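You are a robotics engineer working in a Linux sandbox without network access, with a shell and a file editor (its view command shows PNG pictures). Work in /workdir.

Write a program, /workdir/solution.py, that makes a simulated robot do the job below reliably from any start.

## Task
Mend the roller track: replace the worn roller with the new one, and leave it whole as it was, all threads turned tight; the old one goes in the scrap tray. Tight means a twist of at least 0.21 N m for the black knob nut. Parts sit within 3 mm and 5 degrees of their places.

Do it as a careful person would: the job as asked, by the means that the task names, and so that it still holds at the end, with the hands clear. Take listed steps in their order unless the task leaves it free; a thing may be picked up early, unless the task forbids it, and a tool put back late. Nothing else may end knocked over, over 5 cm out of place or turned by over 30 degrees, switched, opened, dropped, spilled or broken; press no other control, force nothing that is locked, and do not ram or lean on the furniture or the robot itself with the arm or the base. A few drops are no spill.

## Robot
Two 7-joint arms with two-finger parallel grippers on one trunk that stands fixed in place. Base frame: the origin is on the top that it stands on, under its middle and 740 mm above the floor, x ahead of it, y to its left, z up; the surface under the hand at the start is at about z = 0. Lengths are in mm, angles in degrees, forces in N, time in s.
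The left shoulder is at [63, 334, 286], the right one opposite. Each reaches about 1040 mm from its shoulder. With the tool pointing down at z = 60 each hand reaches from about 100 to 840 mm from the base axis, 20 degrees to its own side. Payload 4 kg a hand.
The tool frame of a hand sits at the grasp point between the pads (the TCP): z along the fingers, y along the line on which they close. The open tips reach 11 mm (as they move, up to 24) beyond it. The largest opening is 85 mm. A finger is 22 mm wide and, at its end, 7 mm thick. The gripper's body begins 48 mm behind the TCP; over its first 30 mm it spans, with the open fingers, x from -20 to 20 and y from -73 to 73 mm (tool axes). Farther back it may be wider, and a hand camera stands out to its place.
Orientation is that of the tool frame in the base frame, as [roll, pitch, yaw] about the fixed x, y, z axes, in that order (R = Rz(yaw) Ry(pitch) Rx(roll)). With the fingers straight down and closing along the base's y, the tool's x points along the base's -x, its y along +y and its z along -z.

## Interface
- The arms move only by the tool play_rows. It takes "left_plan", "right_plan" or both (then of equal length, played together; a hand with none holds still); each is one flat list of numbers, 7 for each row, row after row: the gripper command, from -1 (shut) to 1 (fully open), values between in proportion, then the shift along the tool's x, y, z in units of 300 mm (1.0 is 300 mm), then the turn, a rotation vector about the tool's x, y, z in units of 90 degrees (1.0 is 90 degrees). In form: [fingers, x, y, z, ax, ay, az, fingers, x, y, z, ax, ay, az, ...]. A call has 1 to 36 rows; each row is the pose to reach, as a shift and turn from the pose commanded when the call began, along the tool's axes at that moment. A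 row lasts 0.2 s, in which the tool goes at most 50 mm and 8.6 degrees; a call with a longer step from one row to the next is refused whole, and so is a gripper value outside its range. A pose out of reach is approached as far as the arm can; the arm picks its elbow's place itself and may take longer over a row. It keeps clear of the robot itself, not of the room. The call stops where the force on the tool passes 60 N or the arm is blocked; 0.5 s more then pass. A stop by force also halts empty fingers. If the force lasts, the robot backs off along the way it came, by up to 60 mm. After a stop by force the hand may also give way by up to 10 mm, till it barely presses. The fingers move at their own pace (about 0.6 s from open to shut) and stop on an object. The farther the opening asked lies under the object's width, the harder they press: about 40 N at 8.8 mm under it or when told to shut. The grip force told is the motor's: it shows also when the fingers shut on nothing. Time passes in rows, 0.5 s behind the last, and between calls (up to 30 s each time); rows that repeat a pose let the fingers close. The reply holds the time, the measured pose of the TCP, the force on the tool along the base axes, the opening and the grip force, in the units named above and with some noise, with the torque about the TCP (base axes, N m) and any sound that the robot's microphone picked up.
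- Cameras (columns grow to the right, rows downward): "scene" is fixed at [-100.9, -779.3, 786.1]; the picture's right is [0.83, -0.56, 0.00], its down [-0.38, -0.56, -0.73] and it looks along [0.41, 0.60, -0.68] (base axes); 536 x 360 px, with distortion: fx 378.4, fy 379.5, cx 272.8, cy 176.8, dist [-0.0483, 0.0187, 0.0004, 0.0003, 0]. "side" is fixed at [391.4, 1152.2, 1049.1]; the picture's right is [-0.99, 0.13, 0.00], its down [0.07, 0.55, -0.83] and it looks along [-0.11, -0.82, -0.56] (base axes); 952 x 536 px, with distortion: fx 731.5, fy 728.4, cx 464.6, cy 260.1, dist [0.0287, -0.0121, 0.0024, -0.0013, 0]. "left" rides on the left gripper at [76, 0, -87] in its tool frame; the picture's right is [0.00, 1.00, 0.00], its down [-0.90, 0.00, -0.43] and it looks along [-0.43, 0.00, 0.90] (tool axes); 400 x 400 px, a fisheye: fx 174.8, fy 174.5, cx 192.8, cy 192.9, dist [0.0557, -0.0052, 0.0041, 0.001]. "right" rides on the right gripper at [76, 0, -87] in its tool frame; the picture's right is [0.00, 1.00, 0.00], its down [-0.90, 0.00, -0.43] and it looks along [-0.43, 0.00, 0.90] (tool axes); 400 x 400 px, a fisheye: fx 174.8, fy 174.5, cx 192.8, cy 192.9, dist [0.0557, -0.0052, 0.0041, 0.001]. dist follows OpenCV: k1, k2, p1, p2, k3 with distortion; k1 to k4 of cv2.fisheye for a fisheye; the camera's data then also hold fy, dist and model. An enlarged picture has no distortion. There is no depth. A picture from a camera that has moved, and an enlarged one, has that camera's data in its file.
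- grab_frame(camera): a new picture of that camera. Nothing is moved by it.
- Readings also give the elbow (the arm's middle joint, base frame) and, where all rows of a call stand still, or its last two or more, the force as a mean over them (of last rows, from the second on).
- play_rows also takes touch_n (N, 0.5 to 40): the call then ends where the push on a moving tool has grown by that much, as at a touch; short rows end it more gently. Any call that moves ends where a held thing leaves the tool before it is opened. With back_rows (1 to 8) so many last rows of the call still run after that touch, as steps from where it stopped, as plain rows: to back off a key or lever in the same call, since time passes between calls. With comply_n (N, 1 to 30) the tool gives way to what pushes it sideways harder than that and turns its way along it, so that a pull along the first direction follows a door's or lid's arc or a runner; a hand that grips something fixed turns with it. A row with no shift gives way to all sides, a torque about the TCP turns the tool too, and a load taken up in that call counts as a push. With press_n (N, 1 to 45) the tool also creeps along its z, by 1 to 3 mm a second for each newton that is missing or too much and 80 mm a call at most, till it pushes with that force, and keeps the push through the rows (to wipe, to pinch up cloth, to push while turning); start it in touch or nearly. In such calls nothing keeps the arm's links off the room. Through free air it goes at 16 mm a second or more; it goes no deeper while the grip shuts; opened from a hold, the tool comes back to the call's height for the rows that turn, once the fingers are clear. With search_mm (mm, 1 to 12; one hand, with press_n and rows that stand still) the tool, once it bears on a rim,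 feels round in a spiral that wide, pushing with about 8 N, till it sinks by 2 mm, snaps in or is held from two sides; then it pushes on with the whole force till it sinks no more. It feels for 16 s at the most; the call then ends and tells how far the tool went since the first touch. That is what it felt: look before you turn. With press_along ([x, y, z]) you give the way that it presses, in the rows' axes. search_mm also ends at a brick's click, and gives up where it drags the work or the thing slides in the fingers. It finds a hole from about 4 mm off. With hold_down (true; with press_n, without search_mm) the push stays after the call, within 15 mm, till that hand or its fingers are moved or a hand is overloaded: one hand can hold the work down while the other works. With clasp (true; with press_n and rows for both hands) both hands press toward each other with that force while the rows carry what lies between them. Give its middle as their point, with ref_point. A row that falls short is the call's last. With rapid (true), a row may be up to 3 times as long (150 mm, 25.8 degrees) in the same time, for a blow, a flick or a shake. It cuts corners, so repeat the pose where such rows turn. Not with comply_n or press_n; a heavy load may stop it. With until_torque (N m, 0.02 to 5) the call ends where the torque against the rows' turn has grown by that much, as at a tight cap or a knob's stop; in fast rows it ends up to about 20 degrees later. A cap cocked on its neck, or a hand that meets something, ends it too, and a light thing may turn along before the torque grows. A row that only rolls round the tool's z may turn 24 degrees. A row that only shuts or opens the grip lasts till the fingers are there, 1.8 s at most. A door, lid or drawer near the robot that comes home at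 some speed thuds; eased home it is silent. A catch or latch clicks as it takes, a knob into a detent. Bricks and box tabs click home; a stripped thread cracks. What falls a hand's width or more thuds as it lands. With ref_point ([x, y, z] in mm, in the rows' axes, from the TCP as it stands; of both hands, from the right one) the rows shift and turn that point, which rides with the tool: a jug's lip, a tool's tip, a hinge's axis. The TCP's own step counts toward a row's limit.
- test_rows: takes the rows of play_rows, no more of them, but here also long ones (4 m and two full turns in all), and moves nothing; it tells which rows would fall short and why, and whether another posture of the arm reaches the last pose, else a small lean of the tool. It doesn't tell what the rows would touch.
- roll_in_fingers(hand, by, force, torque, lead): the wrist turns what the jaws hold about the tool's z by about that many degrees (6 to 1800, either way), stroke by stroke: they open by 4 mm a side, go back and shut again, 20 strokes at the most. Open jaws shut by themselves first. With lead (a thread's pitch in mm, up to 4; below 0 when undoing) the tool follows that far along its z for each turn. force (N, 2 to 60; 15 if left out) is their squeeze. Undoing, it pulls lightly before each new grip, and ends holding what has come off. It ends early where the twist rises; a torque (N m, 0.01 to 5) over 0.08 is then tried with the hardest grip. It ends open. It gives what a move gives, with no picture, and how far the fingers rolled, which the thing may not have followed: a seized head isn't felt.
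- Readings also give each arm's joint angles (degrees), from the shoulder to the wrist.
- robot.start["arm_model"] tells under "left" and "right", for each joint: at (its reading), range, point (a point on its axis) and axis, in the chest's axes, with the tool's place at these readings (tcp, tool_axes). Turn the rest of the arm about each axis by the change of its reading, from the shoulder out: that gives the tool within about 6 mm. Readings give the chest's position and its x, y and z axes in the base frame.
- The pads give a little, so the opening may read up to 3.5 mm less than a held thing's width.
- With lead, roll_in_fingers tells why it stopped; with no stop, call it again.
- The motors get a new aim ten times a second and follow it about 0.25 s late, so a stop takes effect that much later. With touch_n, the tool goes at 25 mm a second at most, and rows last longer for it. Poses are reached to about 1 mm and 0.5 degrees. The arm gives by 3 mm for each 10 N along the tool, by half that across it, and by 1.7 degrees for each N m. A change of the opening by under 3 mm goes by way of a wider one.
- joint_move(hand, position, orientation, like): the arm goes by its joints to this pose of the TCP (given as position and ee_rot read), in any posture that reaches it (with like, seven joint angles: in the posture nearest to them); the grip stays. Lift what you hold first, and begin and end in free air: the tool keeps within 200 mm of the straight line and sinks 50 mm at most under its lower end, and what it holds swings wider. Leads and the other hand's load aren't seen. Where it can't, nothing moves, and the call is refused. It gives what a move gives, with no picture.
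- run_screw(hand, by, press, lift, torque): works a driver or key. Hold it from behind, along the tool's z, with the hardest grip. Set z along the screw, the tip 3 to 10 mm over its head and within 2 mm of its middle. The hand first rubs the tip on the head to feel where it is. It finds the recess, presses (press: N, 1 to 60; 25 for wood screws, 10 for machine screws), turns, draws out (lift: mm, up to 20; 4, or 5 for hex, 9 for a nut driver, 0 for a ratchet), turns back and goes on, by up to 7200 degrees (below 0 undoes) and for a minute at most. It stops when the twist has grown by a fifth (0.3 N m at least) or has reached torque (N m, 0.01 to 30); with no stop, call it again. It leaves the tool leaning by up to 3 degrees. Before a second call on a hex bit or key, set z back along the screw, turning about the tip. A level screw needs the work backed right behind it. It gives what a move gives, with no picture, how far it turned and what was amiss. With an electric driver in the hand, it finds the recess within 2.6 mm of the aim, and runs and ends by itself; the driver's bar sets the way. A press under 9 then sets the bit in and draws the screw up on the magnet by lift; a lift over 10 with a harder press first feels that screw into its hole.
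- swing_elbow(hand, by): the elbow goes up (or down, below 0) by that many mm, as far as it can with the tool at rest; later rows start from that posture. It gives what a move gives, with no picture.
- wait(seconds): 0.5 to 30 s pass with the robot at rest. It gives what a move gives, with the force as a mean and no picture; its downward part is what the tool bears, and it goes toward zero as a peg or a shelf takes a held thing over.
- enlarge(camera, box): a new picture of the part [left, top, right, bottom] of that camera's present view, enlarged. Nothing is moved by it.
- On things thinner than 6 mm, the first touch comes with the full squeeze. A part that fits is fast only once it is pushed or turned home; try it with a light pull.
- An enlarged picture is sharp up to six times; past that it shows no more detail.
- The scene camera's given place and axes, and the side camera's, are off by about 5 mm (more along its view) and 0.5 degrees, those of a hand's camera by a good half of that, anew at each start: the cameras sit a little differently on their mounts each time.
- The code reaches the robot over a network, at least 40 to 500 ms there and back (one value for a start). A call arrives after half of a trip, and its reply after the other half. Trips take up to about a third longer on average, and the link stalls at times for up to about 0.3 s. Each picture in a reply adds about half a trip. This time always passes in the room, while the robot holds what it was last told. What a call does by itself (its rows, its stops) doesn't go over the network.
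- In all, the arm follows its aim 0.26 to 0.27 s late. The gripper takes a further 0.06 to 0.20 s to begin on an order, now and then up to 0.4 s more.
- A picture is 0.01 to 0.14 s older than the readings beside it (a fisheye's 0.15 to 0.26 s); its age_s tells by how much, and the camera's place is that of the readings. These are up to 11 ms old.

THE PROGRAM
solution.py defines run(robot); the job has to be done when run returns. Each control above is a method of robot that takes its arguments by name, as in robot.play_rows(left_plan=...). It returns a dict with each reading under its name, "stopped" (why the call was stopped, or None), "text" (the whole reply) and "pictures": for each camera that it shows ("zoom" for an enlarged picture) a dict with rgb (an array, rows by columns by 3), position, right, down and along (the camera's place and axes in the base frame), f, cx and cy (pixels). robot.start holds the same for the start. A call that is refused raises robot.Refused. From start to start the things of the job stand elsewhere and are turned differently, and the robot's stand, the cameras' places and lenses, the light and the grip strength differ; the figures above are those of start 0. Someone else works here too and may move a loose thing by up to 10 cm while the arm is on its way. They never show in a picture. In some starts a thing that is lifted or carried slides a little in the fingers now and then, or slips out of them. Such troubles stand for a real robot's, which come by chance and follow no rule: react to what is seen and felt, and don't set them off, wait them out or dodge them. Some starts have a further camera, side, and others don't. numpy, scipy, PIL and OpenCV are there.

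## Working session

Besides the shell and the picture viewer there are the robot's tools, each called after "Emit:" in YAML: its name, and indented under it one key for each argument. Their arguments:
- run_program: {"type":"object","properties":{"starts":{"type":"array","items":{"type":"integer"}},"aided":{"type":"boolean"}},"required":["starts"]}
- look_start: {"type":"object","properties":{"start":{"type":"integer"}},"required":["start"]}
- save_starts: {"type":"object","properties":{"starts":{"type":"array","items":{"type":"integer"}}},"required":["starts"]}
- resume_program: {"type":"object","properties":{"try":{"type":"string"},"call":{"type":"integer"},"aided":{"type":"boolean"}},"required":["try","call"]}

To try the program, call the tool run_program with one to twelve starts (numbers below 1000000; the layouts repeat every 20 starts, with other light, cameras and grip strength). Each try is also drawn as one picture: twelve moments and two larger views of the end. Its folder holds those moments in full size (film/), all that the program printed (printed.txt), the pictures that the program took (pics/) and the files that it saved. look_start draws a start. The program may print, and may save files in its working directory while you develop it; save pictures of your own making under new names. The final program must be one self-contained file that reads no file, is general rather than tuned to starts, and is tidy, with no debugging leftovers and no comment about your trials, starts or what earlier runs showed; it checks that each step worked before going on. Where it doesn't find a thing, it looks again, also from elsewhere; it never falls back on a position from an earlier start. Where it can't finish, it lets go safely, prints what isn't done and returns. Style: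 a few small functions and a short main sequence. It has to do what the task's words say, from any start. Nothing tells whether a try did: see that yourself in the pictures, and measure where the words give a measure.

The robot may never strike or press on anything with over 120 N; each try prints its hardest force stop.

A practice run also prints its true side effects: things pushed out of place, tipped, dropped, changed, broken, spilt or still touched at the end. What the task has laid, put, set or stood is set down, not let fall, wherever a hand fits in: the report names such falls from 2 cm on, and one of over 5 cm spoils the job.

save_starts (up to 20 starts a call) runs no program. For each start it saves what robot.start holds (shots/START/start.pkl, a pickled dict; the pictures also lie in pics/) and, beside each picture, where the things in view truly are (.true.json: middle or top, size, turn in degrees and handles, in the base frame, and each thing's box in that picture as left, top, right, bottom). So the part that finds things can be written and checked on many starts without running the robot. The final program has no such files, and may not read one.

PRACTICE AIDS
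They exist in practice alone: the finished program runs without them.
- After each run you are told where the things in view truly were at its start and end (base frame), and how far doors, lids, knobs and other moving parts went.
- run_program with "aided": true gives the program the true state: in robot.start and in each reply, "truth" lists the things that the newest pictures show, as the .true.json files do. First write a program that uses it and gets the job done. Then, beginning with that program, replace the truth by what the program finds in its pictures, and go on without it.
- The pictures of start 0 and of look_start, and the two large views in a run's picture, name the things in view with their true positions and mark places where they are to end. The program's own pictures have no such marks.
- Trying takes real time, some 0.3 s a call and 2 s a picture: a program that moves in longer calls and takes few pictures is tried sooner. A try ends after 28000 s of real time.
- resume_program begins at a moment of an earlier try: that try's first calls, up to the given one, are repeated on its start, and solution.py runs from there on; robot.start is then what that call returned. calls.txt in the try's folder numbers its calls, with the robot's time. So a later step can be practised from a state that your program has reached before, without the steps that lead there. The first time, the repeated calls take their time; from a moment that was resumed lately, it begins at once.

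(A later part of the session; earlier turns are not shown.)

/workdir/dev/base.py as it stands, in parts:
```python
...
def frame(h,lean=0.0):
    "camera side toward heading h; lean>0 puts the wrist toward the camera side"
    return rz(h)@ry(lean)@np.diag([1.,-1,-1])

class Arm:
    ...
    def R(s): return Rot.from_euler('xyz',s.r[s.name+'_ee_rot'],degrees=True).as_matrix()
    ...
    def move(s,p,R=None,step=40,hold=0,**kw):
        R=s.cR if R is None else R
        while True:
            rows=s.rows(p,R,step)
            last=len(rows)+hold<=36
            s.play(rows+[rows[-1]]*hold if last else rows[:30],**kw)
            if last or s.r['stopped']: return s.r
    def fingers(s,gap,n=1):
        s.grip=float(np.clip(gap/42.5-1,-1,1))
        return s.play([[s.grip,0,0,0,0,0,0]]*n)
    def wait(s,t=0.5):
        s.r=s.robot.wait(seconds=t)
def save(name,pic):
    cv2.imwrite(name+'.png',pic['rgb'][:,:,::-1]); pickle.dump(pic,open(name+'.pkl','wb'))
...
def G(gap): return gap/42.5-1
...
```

```bash
cd /workdir; cd $(ls -d runs/* | tail -1); pwd; cat printed.txt | sed 's/J \[[^]]*\]//; s/stopped in row . (.* hand): the force on the tool changed.*/TOUCH/' | cut -c1-330 | head -44
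```

```text
/workdir/runs/012_start0
roller [0, 1.3, 0] over t 347.7 [293.1, -283.2, 84.4] [180.0, 12.3, 0.1] F [-0.5, -0.5, -1.1] T [0.02, 0.0, 0.05] gap 27.6 40.0   
roller [0, 1.3, 0] touch t 349.8 [293.7, -283.6, 65.8] [180.0, 12.3, 0.1] F [0.5, -0.6, -0.3] T [-0.01, -0.02, -0.06] gap 27.6 40.0  TOUCH
roller [0, 1.3, 0] search t 359.8 [293.1, -285.5, 52.9] [-179.3, 11.4, 0.1] F [-0.1, -0.3, 0.6] T [-0.04, -0.13, 0.03] gap 27.6 39.3  stopped in row 3 (right hand): it sank and bears again, or is held from two sides; the commanded pose is now the measured one 
      stopped in row 3 (right hand): it sank and bears again, or is held from two sides; the commanded pose is now the measured one
roller [0, 2.5, 0] over t 363.7 [292.8, -283.2, 84.3] [179.8, 11.8, -0.1] F [-0.3, -0.7, -0.2] T [0.01, -0.03, 0.01] gap 27.6 39.7   
roller [0, 2.5, 0] touch t 366.2 [293.3, -284.1, 53.7] [179.8, 11.8, -0.1] F [0.5, 0.4, -0.5] T [-0.02, 0.0, -0.01] gap 27.6 40.1  TOUCH
roller [2.5, 0, 0] over t 369.3 [296.1, -285.4, 84.5] [-179.9, 12.2, -0.1] F [0.0, 0.2, -0.4] T [-0.01, -0.05, -0.04] gap 27.6 39.4   
roller [2.5, 0, 0] touch t 371.8 [295.3, -284.7, 53.7] [-179.9, 12.3, -0.1] F [0.5, -0.1, -0.8] T [-0.01, -0.01, 0.04] gap 27.6 39.6  TOUCH
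roller [-2, -2, 0] over t 375.1 [292.8, -286.7, 84.2] [-179.9, 12.2, -0.1] F [0.4, -0.2, -1.7] T [0.0, -0.04, -0.03] gap 27.6 39.6   
roller [-2, -2, 0] touch t 377.1 [292.7, -287.1, 64.3] [-179.9, 12.1, 0.0] F [1.4, 1.5, -0.3] T [0.0, -0.06, 0.02] gap 27.6 39.6  TOUCH
roller [-2, -2, 0] search t 396.9 [295.2, -285.2, 51.9] [179.8, 12.4, -1.1] F [-9.7, 3.0, 7.9] T [0.04, -0.07, 0.67] gap 27.6 40.0   
      : [[1.0, 0.0, 0.0001], [0.0, 1.0, -0.0001], [-0.0001, 0.0001, 1.0]]
[('roller', [290.0, -85.0, 36.0], -90.0, 90), ('roller', [290.0, -135.0, 36.0], -90.0, 90), ('roller', [290.0, -185.0, 36.0], -90.0, 90), ('roller', [290.0, -235.0, 36.0], -90.0, 90), ('roller', [291.0, -285.0, 36.0], -90.0, 90), ('roller', [290.0, -335.0, 36.0], -90.0, 90), ('worn roller', [302.0, -507.0, 18.0], -90.0, 90)]
rail [0, 0, 0] over t 419.2 [359.4, -209.3, 110.1] [-180.0, 0.1, -90.0] F [0.2, -0.2, -1.0] T [-0.01, -0.03, 0.03] gap 17.8 39.6   
rail [0, 0, 0] touch t 421.2 [358.8, -209.1, 92.8] [179.9, 0.1, -90.0] F [-0.6, 0.9, 1.5] T [0.01, 0.02, 0.0] gap 17.8 39.6  TOUCH
rail [0, 0, 0] search t 425.9 [357.9, -209.4, 76.7] [179.9, -0.2, -90.0] F [-0.8, -0.7, 0.6] T [-0.17, -0.01, -0.02] gap 17.8 39.4  stopped in row 3 (left hand): it sank and bears again, or is held from two sides; the commanded pose is now the measured one 
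      stopped in row 3 (left hand): it sank and bears again, or is held from two sides; the commanded pose is now the measured one
[('guide rail', [328.0, 249.0, 8.0], 0.0, 0), ('guide rail', [358.0, -210.0, 54.0], -90.0, 0)]
rail [0, 1.3, 0] over t 429.6 [358.3, -208.6, 109.9] [-179.8, 0.2, -90.0] F [-0.2, -0.2, -1.1] T [0.0, 0.03, 0.02] gap 17.8 39.8   
rail [0, 1.3, 0] touch t 431.5 [357.2, -209.4, 92.7] [-179.8, 0.2, -90.0] F [0.3, -0.2, 1.6] T [-0.02, 0.02, 0.02] gap 17.8 39.7  TOUCH
rail [0, 1.3, 0] search t 435.2 [358.6, -210.7, 76.9] [-180.0, -0.4, -90.0] F [-0.7, 0.7, 3.6] T [0.21, -0.07, -0.01] gap 17.8 40.2  stopped in row 3 (left hand): it sank and bears again, or is held from two sides; the commanded pose is now the measured one 
      stopped in row 3 (left hand): it sank and bears again, or is held from two sides; the commanded pose is now the measured one
[('guide rail', [328.0, 249.0, 8.0], 0.0, 0), ('guide rail', [359.0, -211.0, 54.0], -90.0, 0)]
rail [2.5, 0, 0] over t 438.8 [361.1, -210.3, 110.3] [179.8, 0.4, -90.0] F [0.0, 0.1, -1.3] T [0.0, -0.01, 0.01] gap 17.8 39.6   
rail [2.5, 0, 0] touch t 440.2 [361.2, -210.3, 106.8] [179.8, 0.4, -90.0] F [0.6, 0.9, 0.1] T [-0.01, 0.03, 0.04] gap 17.8 40.4  TOUCH
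rail [2.5, 0, 0] search t 446.3 [358.3, -210.6, 76.8] [-179.9, -0.4, -90.2] F [0.0, -0.5, 2.3] T [0.24, 0.0, 0.03] gap 17.8 39.8  stopped in row 3 (left hand): it sank and bears again, or is held from two sides; the commanded pose is now the measured one 
      stopped in row 3 (left hand): it sank and bears again, or is held from two sides; the commanded pose is now the measured one
[('guide rail', [328.0, 249.0, 8.0], 0.0, 0), ('guide rail', [358.0, -211.0, 54.0], -90.0, 0)]
rail [-2, -2, 0] over t 449.9 [356.3, -211.7, 109.4] [179.9, 0.3, -90.2] F [0.1, -0.6, -1.3] T [-0.02, -0.02, 0.01] gap 17.8 39.5   
rail [-2, -2, 0] touch t 451.3 [356.5, -212.3, 106.8] [180.0, 0.3, -90.2] F [0.9, 0.3, 0.3] T [0.02, 0.02, 0.02] gap 17.8 40.2  TOUCH
rail [-2, -2, 0] search t 457.7 [358.8, -210.3, 76.5] [180.0, -0.5, -90.0] F [-0.4, -0.2, 1.5] T [0.36, 0.04, 0.05] gap 17.8 39.9  stopped in row 3 (left hand): it sank and bears again, or is held from two sides; the commanded pose is now the measured one 
      stopped in row 3 (left hand): it sank and bears again, or is held from two sides; the commanded pose is now the measured one
[('guide rail', [328.0, 249.0, 8.0], 0.0, 0), ('guide rail', [359.0, -211.0, 54.0], -90.0, 0)]
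rail yaw over t 461.4 [357.6, -210.2, 109.9] [-179.8, -0.1, -88.6] F [0.4, -1.1, -1.5] T [0.0, 0.02, -0.01] gap 17.8 39.3   
rail yaw touch t 463.5 [357.4, -210.4, 89.9] [-179.8, -0.1, -88.7] F [-0.3, -0.5, -0.1] T [0.01, -0.02, -0.07] gap 17.8 39.7  TOUCH
rail yaw search t 470.3 [358.3, -208.9, 76.4] [179.8, -1.6, -89.8] F [0.3, 0.9, 0.4] T [-0.04, 0.02, -0.02] gap 17.8 40.0  stopped in row 3 (left hand): it sank and bears again, or is held from two sides; the commanded pose is now the measured one 
      stopped in row 3 (left hand): it sank and bears again, or is held from two sides; the commanded pose is now the measured one
[('guide rail', [328.0, 249.0, 8.0], 0.0, 0), ('guide rail', [358.0, -209.0, 54.0], -90.0, 0)]
```

```bash
cd /workdir; cat dev/base.py > solution.py; cat >> solution.py <<'E'
seen={}
def watch(A,tag):
    r=A.robot.grab_frame(camera=A.name); A.r={**A.r,**r}
    new=None
    for t in r['truth']:
        if 'centre' not in t: continue
        if t['name'] in ('scrap tray','leaflet','roller rest'):
            o=seen.get(t['name'])
            if o and np.linalg.norm(np.subtract(o['centre'],t['centre']))>3: print('MOVED',tag,t['name'],o['centre'],o['yaw'],t['centre'],t['yaw'])
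            seen[t['name']]=t
        if t['name']=='roller' and not any(np.linalg.norm(np.subtract(t['centre'],c))<3 for c in seen['fixed']): new=t
    if new: print(tag,'t',r['time_s'],'roller',new['centre'],new['yaw'],new['tilt'],'in tool',(A.R.T@(np.array(new['centre'])-A.p)).round(1),'gap',A.gap,A.r.get('stopped') or '')
    return new,r['pictures'][A.name]
def run(robot):
    L=Arm(robot,'left');R=Arm(robot,'right')
    T=robot.start['truth']
    seen['fixed']=[t['centre'] for t in T if t['name']=='roller' and t['centre'][2]>32]
    for t in T:
        if 'centre' in t: seen[t['name']]=t
    new=[t for t in T if t['name']=='roller' and t['centre'][2]<32][0]
    L.move([420,380,400],frame(150+40)); 
    R.grip=G(44); R.move([330,-300,330],frame(-90))
    for rep in range(3):
        for k in range(2):
            N=np.array(new['centre']); f=frame(new['yaw']+90)
            if rep==0 and k==0: R.move([N[0],N[1],320],f)
            R.move(N+[0,0,110],f); n2,pic=watch(R,'hover'); new=n2 or new
            if np.linalg.norm(N-new['centre'])<3: break
        N=np.array(new['centre']); f=frame(new['yaw']+90)
        R.move(N+[0,0,40],f); R.move(N+[0,0,17],touch_n=6); R.fingers(0); watch(R,'grip')
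        if R.gap<20: R.fingers(44); R.move(N+[0,0,110]); new=watch(R,'miss')[0] or new; continue
        for i,d in enumerate(([0,0,50],[0,0,100],[0,-200,100],[0,0,100])):
            R.move(N+d,step=25); s=R.r['stopped']
            if s: print('STOP',s)
            n2,pic=watch(R,f'carry{i}'); save(f'c{rep}{i}',pic)
            if R.gap<20: 
                R.wait(3); watch(R,'after'); return
        R.move(N+[0,0,35]); R.move(N+[0,0,12],touch_n=4); R.fingers(44); R.move(N+[0,0,110]); new=watch(R,'put')[0] or new
E
```

```text
(no output)
```

Emit:
run_program:
  starts: [1,2,4,5,7,10,11,12,14,15]
  aided: true

```text
start 1: the program crashed; ended at 14 s after 5 calls; force stops 0; side effects: none; picture: runs/013_start1/film.png
truly, at the start (base frame, mm): roller middle [290.0, -135.0, 36.0], turned -90.0 degrees; roller middle [290.0, -185.0, 36.0], turned -90.0 degrees; roller middle [290.0, -235.0, 36.0], turned -90.0 degrees; roller middle [290.0, -285.0, 36.0], turned -90.0 degrees; roller middle [364.0, 23.0, 28.0], turned -58.0 degrees; roller middle [290.0, -385.0, 36.0], turned -90.0 degrees; guide rail middle [222.0, -260.0, 54.0], turned -90.0 degrees; guide rail middle [358.0, -260.0, 54.0], turned -90.0 degrees; black knob nut middle [222.0, -260.0, 70.0], turned -90.0 degrees; black knob nut middle [358.0, -260.0, 70.0], turned -90.0 degrees; worn roller middle [290.0, -335.0, 36.0], turned -90.0 degrees; scrap tray top [300.0, -560.0, 4.0], turned -90.0 degrees; leaflet middle [548.0, -326.0, 133.0], turned -83.0 degrees; scrap tray middle [300.0, -560.0, 18.0], turned -90.0 degrees; roller rest middle [363.0, 24.0, 17.0], turned -58.0 degrees
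truly, at the end (base frame, mm): roller middle [290.0, -135.0, 36.0], turned -90.0 degrees; roller middle [290.0, -185.0, 36.0], turned -90.0 degrees; roller middle [290.0, -235.0, 36.0], turned -90.0 degrees; roller middle [290.0, -285.0, 36.0], turned -90.0 degrees; roller middle [364.0, 23.0, 28.0], turned -58.0 degrees; roller middle [290.0, -385.0, 36.0], turned -90.0 degrees; guide rail middle [222.0, -260.0, 54.0], turned -90.0 degrees; guide rail middle [358.0, -260.0, 54.0], turned -90.0 degrees; black knob nut middle [222.0, -260.0, 70.0], turned -90.0 degrees; black knob nut middle [358.0, -260.0, 70.0], turned -90.0 degrees; worn roller middle [290.0, -335.0, 36.0], turned -90.0 degrees; scrap tray top [300.0, -560.0, 4.0], turned -90.0 degrees; roller rest middle [363.0, 24.0, 17.0], turned -58.0 degrees; signal lamp middle [370.0, 270.0, 45.0], turned -90.0 degrees; contact head middle [370.0, 320.0, 29.0], turned -90.0 degrees; contact rack middle [370.0, 345.0, 17.0], turned -90.0 degrees
Traceback (most recent call last):
  File "solution.py", line 133, in run
    R.move(N+[0,0,110],f); n2,pic=watch(R,'hover'); new=n2 or new
                                  ~~~~~^^^^^^^^^^^
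  File "solution.py", line 118, in watch
    if new: print(tag,'t',r['time_s'],'roller',new['centre'],new['yaw'],new['tilt'],'in tool',(A.R.T@(np.array(new['centre'])-A.p)).round(1),'gap',A.gap,A.r.get('stopped') or '')
                          ~^^^^^^^^^^
KeyError: 'time_s'

start 2: the program crashed; ended at 9 s after 5 calls; force stops 0; side effects: none; picture: runs/013_start2/film.png
truly, at the start (base frame, mm): roller middle [290.0, 115.0, 36.0], turned -90.0 degrees; roller middle [290.0, 65.0, 36.0], turned -90.0 degrees; roller middle [290.0, 15.0, 36.0], turned -90.0 degrees; roller middle [290.0, -35.0, 36.0], turned -90.0 degrees; roller middle [359.0, 240.0, 28.0], turned -124.0 degrees; roller middle [290.0, -135.0, 36.0], turned -90.0 degrees; guide rail middle [222.0, -10.0, 54.0], turned -90.0 degrees; guide rail middle [358.0, -10.0, 54.0], turned -90.0 degrees; black knob nut middle [222.0, -10.0, 70.0], turned -90.0 degrees; black knob nut middle [358.0, -10.0, 70.0], turned -90.0 degrees; worn roller middle [290.0, -85.0, 36.0], turned -90.0 degrees; scrap tray top [300.0, -310.0, 4.0], turned -90.0 degrees; leaflet middle [560.0, -121.0, 133.0], turned -98.0 degrees; scrap tray middle [300.0, -310.0, 18.0], turned -90.0 degrees; roller rest middle [360.0, 240.0, 17.0], turned -124.0 degrees
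truly, at the end (base frame, mm): roller middle [290.0, 115.0, 36.0], turned -90.0 degrees; roller middle [290.0, 65.0, 36.0], turned -90.0 degrees; roller middle [290.0, 15.0, 36.0], turned -90.0 degrees; roller middle [290.0, -35.0, 36.0], turned -90.0 degrees; roller middle [359.0, 240.0, 28.0], turned -124.0 degrees; roller middle [290.0, -135.0, 36.0], turned -90.0 degrees; guide rail middle [222.0, -10.0, 54.0], turned -90.0 degrees; guide rail middle [358.0, -10.0, 54.0], turned -90.0 degrees; black knob nut middle [222.0, -10.0, 70.0], turned -90.0 degrees; black knob nut middle [358.0, -10.0, 70.0], turned -90.0 degrees; worn roller middle [290.0, -85.0, 36.0], turned -90.0 degrees; scrap tray top [300.0, -310.0, 4.0], turned -90.0 degrees; scrap tray middle [300.0, -310.0, 18.0], turned -90.0 degrees; leaflet middle [560.0, -121.0, 133.0], turned -98.0 degrees; signal lamp middle [370.0, 520.0, 45.0], turned -90.0 degrees; contact head middle [370.0, 570.0, 29.0], turned -90.0 degrees
Traceback (most recent call last):
  File "solution.py", line 133, in run
    R.move(N+[0,0,110],f); n2,pic=watch(R,'hover'); new=n2 or new
                                  ~~~~~^^^^^^^^^^^
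  File "solution.py", line 118, in watch
    if new: print(tag,'t',r['time_s'],'roller',new['centre'],new['yaw'],new['tilt'],'in tool',(A.R.T@(np.array(new['centre'])-A.p)).round(1),'gap',A.gap,A.r.get('stopped') or '')
                          ~^^^^^^^^^^
KeyError: 'time_s'

start 4: the program crashed; ended at 12 s after 5 calls; force stops 0; side effects: none; picture: runs/013_start4/film.png
truly, at the start (base frame, mm): roller middle [240.0, -135.0, 36.0], turned -90.0 degrees; roller middle [240.0, -185.0, 36.0], turned -90.0 degrees; roller middle [240.0, -235.0, 36.0], turned -90.0 degrees; roller middle [240.0, -285.0, 36.0], turned -90.0 degrees; roller middle [303.0, 35.0, 28.0], turned -79.0 degrees; roller middle [240.0, -385.0, 36.0], turned -90.0 degrees; guide rail middle [172.0, -260.0, 54.0], turned -90.0 degrees; guide rail middle [308.0, -260.0, 54.0], turned -90.0 degrees; black knob nut middle [172.0, -260.0, 70.0], turned -90.0 degrees; black knob nut middle [308.0, -260.0, 70.0], turned -90.0 degrees; worn roller middle [240.0, -335.0, 36.0], turned -90.0 degrees; scrap tray top [250.0, -560.0, 4.0], turned -90.0 degrees; leaflet middle [474.0, -287.0, 133.0], turned -92.0 degrees; scrap tray middle [250.0, -560.0, 18.0], turned -90.0 degrees; roller rest middle [303.0, 36.0, 17.0], turned -79.0 degrees; signal lamp middle [320.0, 270.0, 45.0], turned -90.0 degrees
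truly, at the end (base frame, mm): roller middle [240.0, -135.0, 36.0], turned -90.0 degrees; roller middle [240.0, -185.0, 36.0], turned -90.0 degrees; roller middle [240.0, -235.0, 36.0], turned -90.0 degrees; roller middle [240.0, -285.0, 36.0], turned -90.0 degrees; roller middle [303.0, 35.0, 28.0], turned -79.0 degrees; roller middle [240.0, -385.0, 36.0], turned -90.0 degrees; guide rail middle [172.0, -260.0, 54.0], turned -90.0 degrees; guide rail middle [308.0, -260.0, 54.0], turned -90.0 degrees; black knob nut middle [172.0, -260.0, 70.0], turned -90.0 degrees; black knob nut middle [308.0, -260.0, 70.0], turned -90.0 degrees; worn roller middle [240.0, -335.0, 36.0], turned -90.0 degrees; scrap tray top [250.0, -560.0, 4.0], turned -90.0 degrees; roller rest middle [303.0, 36.0, 17.0], turned -79.0 degrees; signal lamp middle [320.0, 270.0, 45.0], turned -90.0 degrees; contact head middle [320.0, 320.0, 29.0], turned -90.0 degrees; contact rack middle [320.0, 345.0, 17.0], turned -90.0 degrees
Traceback (most recent call last):
  File "solution.py", line 133, in run
    R.move(N+[0,0,110],f); n2,pic=watch(R,'hover'); new=n2 or new
                                  ~~~~~^^^^^^^^^^^
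  File "solution.py", line 118, in watch
    if new: print(tag,'t',r['time_s'],'roller',new['centre'],new['yaw'],new['tilt'],'in tool',(A.R.T@(np.array(new['centre'])-A.p)).round(1),'gap',A.gap,A.r.get('stopped') or '')
                          ~^^^^^^^^^^
KeyError: 'time_s'

start 5: the program crashed; ended at 12 s after 5 calls; force stops 0; side effects: none; picture: runs/013_start5/film.png
truly, at the start (base frame, mm): roller middle [290.0, -185.0, 36.0], turned -90.0 degrees; roller middle [290.0, -235.0, 36.0], turned -90.0 degrees; roller middle [290.0, -285.0, 36.0], turned -90.0 degrees; roller middle [290.0, -335.0, 36.0], turned -90.0 degrees; roller middle [317.0, -32.0, 28.0], turned -57.0 degrees; roller middle [290.0, -435.0, 36.0], turned -90.0 degrees; guide rail middle [222.0, -310.0, 54.0], turned -90.0 degrees; guide rail middle [358.0, -310.0, 54.0], turned -90.0 degrees; black knob nut middle [222.0, -310.0, 70.0], turned -90.0 degrees; black knob nut middle [358.0, -310.0, 70.0], turned -90.0 degrees; worn roller middle [290.0, -385.0, 36.0], turned -90.0 degrees; scrap tray top [300.0, -610.0, 4.0], turned -90.0 degrees; leaflet middle [604.0, -433.0, 133.0], turned -93.0 degrees; scrap tray middle [300.0, -610.0, 18.0], turned -90.0 degrees; roller rest middle [317.0, -31.0, 17.0], turned -57.0 degrees; signal lamp middle [370.0, 220.0, 45.0], turned -90.0 degrees
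truly, at the end (base frame, mm): roller middle [290.0, -185.0, 36.0], turned -90.0 degrees; roller middle [290.0, -235.0, 36.0], turned -90.0 degrees; roller middle [290.0, -285.0, 36.0], turned -90.0 degrees; roller middle [290.0, -335.0, 36.0], turned -90.0 degrees; roller middle [317.0, -32.0, 28.0], turned -57.0 degrees; roller middle [290.0, -435.0, 36.0], turned -90.0 degrees; guide rail middle [222.0, -310.0, 54.0], turned -90.0 degrees; guide rail middle [358.0, -310.0, 54.0], turned -90.0 degrees; black knob nut middle [222.0, -310.0, 70.0], turned -90.0 degrees; black knob nut middle [358.0, -310.0, 70.0], turned -90.0 degrees; worn roller middle [290.0, -385.0, 36.0], turned -90.0 degrees; scrap tray top [300.0, -610.0, 4.0], turned -90.0 degrees; roller rest middle [317.0, -31.0, 17.0], turned -57.0 degrees; signal lamp middle [370.0, 220.0, 45.0], turned -90.0 degrees; contact head middle [370.0, 270.0, 29.0], turned -90.0 degrees; contact rack middle [370.0, 295.0, 17.0], turned -90.0 degrees
Traceback (most recent call last):
  File "solution.py", line 133, in run
    R.move(N+[0,0,110],f); n2,pic=watch(R,'hover'); new=n2 or new
                                  ~~~~~^^^^^^^^^^^
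  File "solution.py", line 118, in watch
    if new: print(tag,'t',r['time_s'],'roller',new['centre'],new['yaw'],new['tilt'],'in tool',(A.R.T@(np.array(new['centre'])-A.p)).round(1),'gap',A.gap,A.r.get('stopped') or '')
                          ~^^^^^^^^^^
KeyError: 'time_s'

start 7: the program crashed; ended at 13 s after 5 calls; force stops 0; side effects: none; picture: runs/013_start7/film.png
truly, at the start (base frame, mm): roller middle [240.0, -85.0, 36.0], turned -90.0 degrees; roller middle [240.0, -135.0, 36.0], turned -90.0 degrees; roller middle [240.0, -185.0, 36.0], turned -90.0 degrees; roller middle [240.0, -235.0, 36.0], turned -90.0 degrees; roller middle [159.0, 27.0, 28.0], turned -77.0 degrees; roller middle [240.0, -335.0, 36.0], turned -90.0 degrees; guide rail middle [172.0, -210.0, 54.0], turned -90.0 degrees; guide rail middle [308.0, -210.0, 54.0], turned -90.0 degrees; black knob nut middle [172.0, -210.0, 70.0], turned -90.0 degrees; black knob nut middle [308.0, -210.0, 70.0], turned -90.0 degrees; worn roller middle [240.0, -285.0, 36.0], turned -90.0 degrees; scrap tray top [250.0, -510.0, 4.0], turned -90.0 degrees; leaflet middle [476.0, -104.0, 133.0], turned -80.0 degrees; scrap tray middle [250.0, -510.0, 18.0], turned -90.0 degrees
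truly, at the end (base frame, mm): roller middle [240.0, -85.0, 36.0], turned -90.0 degrees; roller middle [240.0, -135.0, 36.0], turned -90.0 degrees; roller middle [240.0, -185.0, 36.0], turned -90.0 degrees; roller middle [240.0, -235.0, 36.0], turned -90.0 degrees; roller middle [159.0, 27.0, 28.0], turned -77.0 degrees; roller middle [240.0, -335.0, 36.0], turned -90.0 degrees; guide rail middle [172.0, -210.0, 54.0], turned -90.0 degrees; guide rail middle [308.0, -210.0, 54.0], turned -90.0 degrees; black knob nut middle [172.0, -210.0, 70.0], turned -90.0 degrees; black knob nut middle [308.0, -210.0, 70.0], turned -90.0 degrees; worn roller middle [240.0, -285.0, 36.0], turned -90.0 degrees; scrap tray top [250.0, -510.0, 4.0], turned -90.0 degrees; roller rest middle [159.0, 27.0, 17.0], turned -77.0 degrees; leaflet middle [476.0, -104.0, 133.0], turned -80.0 degrees; signal lamp middle [320.0, 320.0, 45.0], turned -90.0 degrees; contact head middle [320.0, 370.0, 29.0], turned -90.0 degrees
Traceback (most recent call last):
  File "solution.py", line 133, in run
    R.move(N+[0,0,110],f); n2,pic=watch(R,'hover'); new=n2 or new
                                  ~~~~~^^^^^^^^^^^
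  File "solution.py", line 118, in watch
    if new: print(tag,'t',r['time_s'],'roller',new['centre'],new['yaw'],new['tilt'],'in tool',(A.R.T@(np.array(new['centre'])-A.p)).round(1),'gap',A.gap,A.r.get('stopped') or '')
                          ~^^^^^^^^^^
KeyError: 'time_s'

start 10: the program crashed; ended at 11 s after 5 calls; force stops 0; side effects: none; picture: runs/013_start10/film.png
truly, at the start (base frame, mm): roller middle [290.0, -85.0, 36.0], turned -90.0 degrees; roller middle [290.0, -135.0, 36.0], turned -90.0 degrees; roller middle [290.0, -185.0, 36.0], turned -90.0 degrees; roller middle [290.0, -235.0, 36.0], turned -90.0 degrees; roller middle [292.0, 39.0, 28.0], turned -98.0 degrees; roller middle [290.0, -335.0, 36.0], turned -90.0 degrees; guide rail middle [222.0, -210.0, 54.0], turned -90.0 degrees; guide rail middle [358.0, -210.0, 54.0], turned -90.0 degrees; black knob nut middle [222.0, -210.0, 70.0], turned -90.0 degrees; black knob nut middle [358.0, -210.0, 70.0], turned -90.0 degrees; worn roller middle [290.0, -285.0, 36.0], turned -90.0 degrees; scrap tray top [300.0, -510.0, 4.0], turned -90.0 degrees; leaflet middle [552.0, -77.0, 133.0], turned -87.0 degrees; scrap tray middle [300.0, -510.0, 18.0], turned -90.0 degrees; roller rest middle [292.0, 40.0, 17.0], turned -98.0 degrees
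truly, at the end (base frame, mm): roller middle [290.0, -85.0, 36.0], turned -90.0 degrees; roller middle [290.0, -135.0, 36.0], turned -90.0 degrees; roller middle [290.0, -185.0, 36.0], turned -90.0 degrees; roller middle [290.0, -235.0, 36.0], turned -90.0 degrees; roller middle [292.0, 39.0, 28.0], turned -98.0 degrees; roller middle [290.0, -335.0, 36.0], turned -90.0 degrees; guide rail middle [222.0, -210.0, 54.0], turned -90.0 degrees; guide rail middle [358.0, -210.0, 54.0], turned -90.0 degrees; black knob nut middle [222.0, -210.0, 70.0], turned -90.0 degrees; black knob nut middle [358.0, -210.0, 70.0], turned -90.0 degrees; worn roller middle [290.0, -285.0, 36.0], turned -90.0 degrees; scrap tray top [300.0, -510.0, 4.0], turned -90.0 degrees; roller rest middle [292.0, 40.0, 17.0], turned -98.0 degrees; leaflet middle [552.0, -77.0, 133.0], turned -87.0 degrees; signal lamp middle [370.0, 320.0, 45.0], turned -90.0 degrees; contact head middle [370.0, 370.0, 29.0], turned -90.0 degrees
Traceback (most recent call last):
  File "solution.py", line 133, in run
    R.move(N+[0,0,110],f); n2,pic=watch(R,'hover'); new=n2 or new
                                  ~~~~~^^^^^^^^^^^
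  File "solution.py", line 118, in watch
    if new: print(tag,'t',r['time_s'],'roller',new['centre'],new['yaw'],new['tilt'],'in tool',(A.R.T@(np.array(new['centre'])-A.p)).round(1),'gap',A.gap,A.r.get('stopped') or '')
                          ~^^^^^^^^^^
KeyError: 'time_s'

start 11: the program crashed; ended at 13 s after 5 calls; force stops 0; side effects: none; picture: runs/013_start11/film.png
truly, at the start (base frame, mm): roller middle [290.0, -135.0, 36.0], turned -90.0 degrees; roller middle [290.0, -185.0, 36.0], turned -90.0 degrees; roller middle [290.0, -235.0, 36.0], turned -90.0 degrees; roller middle [290.0, -285.0, 36.0], turned -90.0 degrees; roller middle [242.0, 32.0, 28.0], turned -68.0 degrees; roller middle [290.0, -385.0, 36.0], turned -90.0 degrees; guide rail middle [222.0, -260.0, 54.0], turned -90.0 degrees; guide rail middle [358.0, -260.0, 54.0], turned -90.0 degrees; black knob nut middle [222.0, -260.0, 70.0], turned -90.0 degrees; black knob nut middle [358.0, -260.0, 70.0], turned -90.0 degrees; worn roller middle [290.0, -335.0, 36.0], turned -90.0 degrees; scrap tray top [300.0, -560.0, 4.0], turned -90.0 degrees; leaflet middle [555.0, -164.0, 133.0], turned -80.0 degrees; scrap tray middle [300.0, -560.0, 18.0], turned -90.0 degrees; roller rest middle [242.0, 32.0, 17.0], turned -68.0 degrees
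truly, at the end (base frame, mm): roller middle [290.0, -135.0, 36.0], turned -90.0 degrees; roller middle [290.0, -185.0, 36.0], turned -90.0 degrees; roller middle [290.0, -235.0, 36.0], turned -90.0 degrees; roller middle [290.0, -285.0, 36.0], turned -90.0 degrees; roller middle [242.0, 32.0, 28.0], turned -68.0 degrees; roller middle [290.0, -385.0, 36.0], turned -90.0 degrees; guide rail middle [222.0, -260.0, 54.0], turned -90.0 degrees; guide rail middle [358.0, -260.0, 54.0], turned -90.0 degrees; black knob nut middle [222.0, -260.0, 70.0], turned -90.0 degrees; black knob nut middle [358.0, -260.0, 70.0], turned -90.0 degrees; worn roller middle [290.0, -335.0, 36.0], turned -90.0 degrees; scrap tray top [300.0, -560.0, 4.0], turned -90.0 degrees; roller rest middle [242.0, 32.0, 17.0], turned -68.0 degrees; signal lamp middle [370.0, 270.0, 45.0], turned -90.0 degrees; contact head middle [370.0, 320.0, 29.0], turned -90.0 degrees; thumb nut middle [225.0, 345.0, 8.0], turned -90.0 degrees
Traceback (most recent call last):
  File "solution.py", line 133, in run
    R.move(N+[0,0,110],f); n2,pic=watch(R,'hover'); new=n2 or new
                                  ~~~~~^^^^^^^^^^^
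  File "solution.py", line 118, in watch
    if new: print(tag,'t',r['time_s'],'roller',new['centre'],new['yaw'],new['tilt'],'in tool',(A.R.T@(np.array(new['centre'])-A.p)).round(1),'gap',A.gap,A.r.get('stopped') or '')
                          ~^^^^^^^^^^
KeyError: 'time_s'

start 12: the program crashed; ended at 12 s after 5 calls; force stops 0; side effects: none; picture: runs/013_start12/film.png
truly, at the start (base frame, mm): roller middle [290.0, -135.0, 36.0], turned -90.0 degrees; roller middle [290.0, -185.0, 36.0], turned -90.0 degrees; roller middle [290.0, -235.0, 36.0], turned -90.0 degrees; roller middle [290.0, -285.0, 36.0], turned -90.0 degrees; roller middle [423.0, -45.0, 28.0], turned -94.0 degrees; roller middle [290.0, -385.0, 36.0], turned -90.0 degrees; guide rail middle [222.0, -260.0, 54.0], turned -90.0 degrees; guide rail middle [358.0, -260.0, 54.0], turned -90.0 degrees; black knob nut middle [222.0, -260.0, 70.0], turned -90.0 degrees; black knob nut middle [358.0, -260.0, 70.0], turned -90.0 degrees; worn roller middle [290.0, -335.0, 36.0], turned -90.0 degrees; scrap tray top [300.0, -560.0, 4.0], turned -90.0 degrees; leaflet middle [550.0, -377.0, 133.0], turned -92.0 degrees; scrap tray middle [300.0, -560.0, 18.0], turned -90.0 degrees; roller rest middle [423.0, -44.0, 17.0], turned -94.0 degrees
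truly, at the end (base frame, mm): roller middle [290.0, -135.0, 36.0], turned -90.0 degrees; roller middle [290.0, -185.0, 36.0], turned -90.0 degrees; roller middle [290.0, -235.0, 36.0], turned -90.0 degrees; roller middle [290.0, -285.0, 36.0], turned -90.0 degrees; roller middle [423.0, -45.0, 28.0], turned -94.0 degrees; roller middle [290.0, -385.0, 36.0], turned -90.0 degrees; guide rail middle [222.0, -260.0, 54.0], turned -90.0 degrees; guide rail middle [358.0, -260.0, 54.0], turned -90.0 degrees; black knob nut middle [222.0, -260.0, 70.0], turned -90.0 degrees; black knob nut middle [358.0, -260.0, 70.0], turned -90.0 degrees; worn roller middle [290.0, -335.0, 36.0], turned -90.0 degrees; scrap tray top [300.0, -560.0, 4.0], turned -90.0 degrees; roller rest middle [423.0, -44.0, 17.0], turned -94.0 degrees; signal lamp middle [370.0, 270.0, 45.0], turned -90.0 degrees; leaflet middle [550.0, -377.0, 133.0], turned -92.0 degrees; contact head middle [370.0, 370.0, 29.0], turned -90.0 degrees
Traceback (most recent call last):
  File "solution.py", line 133, in run
    R.move(N+[0,0,110],f); n2,pic=watch(R,'hover'); new=n2 or new
                                  ~~~~~^^^^^^^^^^^
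  File "solution.py", line 118, in watch
    if new: print(tag,'t',r['time_s'],'roller',new['centre'],new['yaw'],new['tilt'],'in tool',(A.R.T@(np.array(new['centre'])-A.p)).round(1),'gap',A.gap,A.r.get('stopped') or '')
                          ~^^^^^^^^^^
KeyError: 'time_s'

start 14: the program crashed; ended at 11 s after 5 calls; force stops 0; side effects: none; picture: runs/013_start14/film.png
truly, at the start (base frame, mm): roller middle [240.0, -185.0, 36.0], turned -90.0 degrees; roller middle [240.0, -235.0, 36.0], turned -90.0 degrees; roller middle [240.0, -285.0, 36.0], turned -90.0 degrees; roller middle [240.0, -335.0, 36.0], turned -90.0 degrees; roller middle [338.0, -43.0, 28.0], turned -97.0 degrees; roller middle [240.0, -435.0, 36.0], turned -90.0 degrees; guide rail middle [172.0, -310.0, 54.0], turned -90.0 degrees; guide rail middle [308.0, -310.0, 54.0], turned -90.0 degrees; black knob nut middle [172.0, -310.0, 70.0], turned -90.0 degrees; black knob nut middle [308.0, -310.0, 70.0], turned -90.0 degrees; worn roller middle [240.0, -385.0, 36.0], turned -90.0 degrees; scrap tray top [250.0, -610.0, 4.0], turned -90.0 degrees; roller rest middle [338.0, -43.0, 17.0], turned -97.0 degrees; leaflet middle [498.0, -330.0, 133.0], turned -91.0 degrees; scrap tray middle [250.0, -610.0, 18.0], turned -90.0 degrees; signal lamp middle [320.0, 220.0, 45.0], turned -90.0 degrees
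truly, at the end (base frame, mm): roller middle [240.0, -185.0, 36.0], turned -90.0 degrees; roller middle [240.0, -235.0, 36.0], turned -90.0 degrees; roller middle [240.0, -285.0, 36.0], turned -90.0 degrees; roller middle [240.0, -335.0, 36.0], turned -90.0 degrees; roller middle [338.0, -43.0, 28.0], turned -97.0 degrees; roller middle [240.0, -435.0, 36.0], turned -90.0 degrees; guide rail middle [172.0, -310.0, 54.0], turned -90.0 degrees; guide rail middle [308.0, -310.0, 54.0], turned -90.0 degrees; black knob nut middle [172.0, -310.0, 70.0], turned -90.0 degrees; black knob nut middle [308.0, -310.0, 70.0], turned -90.0 degrees; worn roller middle [240.0, -385.0, 36.0], turned -90.0 degrees; scrap tray top [250.0, -610.0, 4.0], turned -90.0 degrees; roller rest middle [338.0, -43.0, 17.0], turned -97.0 degrees; signal lamp middle [320.0, 220.0, 45.0], turned -90.0 degrees; contact head middle [320.0, 270.0, 29.0], turned -90.0 degrees; leaflet middle [498.0, -330.0, 133.0], turned -91.0 degrees
Traceback (most recent call last):
  File "solution.py", line 133, in run
    R.move(N+[0,0,110],f); n2,pic=watch(R,'hover'); new=n2 or new
                                  ~~~~~^^^^^^^^^^^
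  File "solution.py", line 118, in watch
    if new: print(tag,'t',r['time_s'],'roller',new['centre'],new['yaw'],new['tilt'],'in tool',(A.R.T@(np.array(new['centre'])-A.p)).round(1),'gap',A.gap,A.r.get('stopped') or '')
                          ~^^^^^^^^^^
KeyError: 'time_s'

start 15: the program crashed; ended at 9 s after 5 calls; force stops 0; side effects: none; picture: runs/013_start15/film.png
truly, at the start (base frame, mm): roller middle [290.0, 115.0, 36.0], turned -90.0 degrees; roller middle [290.0, 65.0, 36.0], turned -90.0 degrees; roller middle [290.0, 15.0, 36.0], turned -90.0 degrees; roller middle [290.0, -35.0, 36.0], turned -90.0 degrees; roller middle [290.0, 248.0, 28.0], turned -119.0 degrees; roller middle [290.0, -135.0, 36.0], turned -90.0 degrees; guide rail middle [222.0, -10.0, 54.0], turned -90.0 degrees; guide rail middle [358.0, -10.0, 54.0], turned -90.0 degrees; black knob nut middle [222.0, -10.0, 70.0], turned -90.0 degrees; black knob nut middle [358.0, -10.0, 70.0], turned -90.0 degrees; worn roller middle [290.0, -85.0, 36.0], turned -90.0 degrees; scrap tray top [300.0, -310.0, 4.0], turned -90.0 degrees; leaflet middle [541.0, 88.0, 133.0], turned -97.0 degrees; roller rest middle [291.0, 248.0, 17.0], turned -119.0 degrees; scrap tray middle [300.0, -310.0, 18.0], turned -90.0 degrees
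truly, at the end (base frame, mm): roller middle [290.0, 115.0, 36.0], turned -90.0 degrees; roller middle [290.0, 65.0, 36.0], turned -90.0 degrees; roller middle [290.0, 15.0, 36.0], turned -90.0 degrees; roller middle [290.0, -35.0, 36.0], turned -90.0 degrees; roller middle [290.0, 248.0, 28.0], turned -119.0 degrees; roller middle [290.0, -135.0, 36.0], turned -90.0 degrees; guide rail middle [222.0, -10.0, 54.0], turned -90.0 degrees; guide rail middle [358.0, -10.0, 54.0], turned -90.0 degrees; black knob nut middle [222.0, -10.0, 70.0], turned -90.0 degrees; black knob nut middle [358.0, -10.0, 70.0], turned -90.0 degrees; worn roller middle [290.0, -85.0, 36.0], turned -90.0 degrees; scrap tray top [300.0, -310.0, 4.0], turned -90.0 degrees; scrap tray middle [300.0, -310.0, 18.0], turned -90.0 degrees; leaflet middle [541.0, 88.0, 133.0], turned -97.0 degrees; signal lamp middle [370.0, 520.0, 45.0], turned -90.0 degrees; roller rest middle [291.0, 248.0, 17.0], turned -119.0 degrees
Traceback (most recent call last):
  File "solution.py", line 133, in run
    R.move(N+[0,0,110],f); n2,pic=watch(R,'hover'); new=n2 or new
                                  ~~~~~^^^^^^^^^^^
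  File "solution.py", line 118, in watch
    if new: print(tag,'t',r['time_s'],'roller',new['centre'],new['yaw'],new['tilt'],'in tool',(A.R.T@(np.array(new['centre'])-A.p)).round(1),'gap',A.gap,A.r.get('stopped') or '')
                          ~^^^^^^^^^^
KeyError: 'time_s'
```

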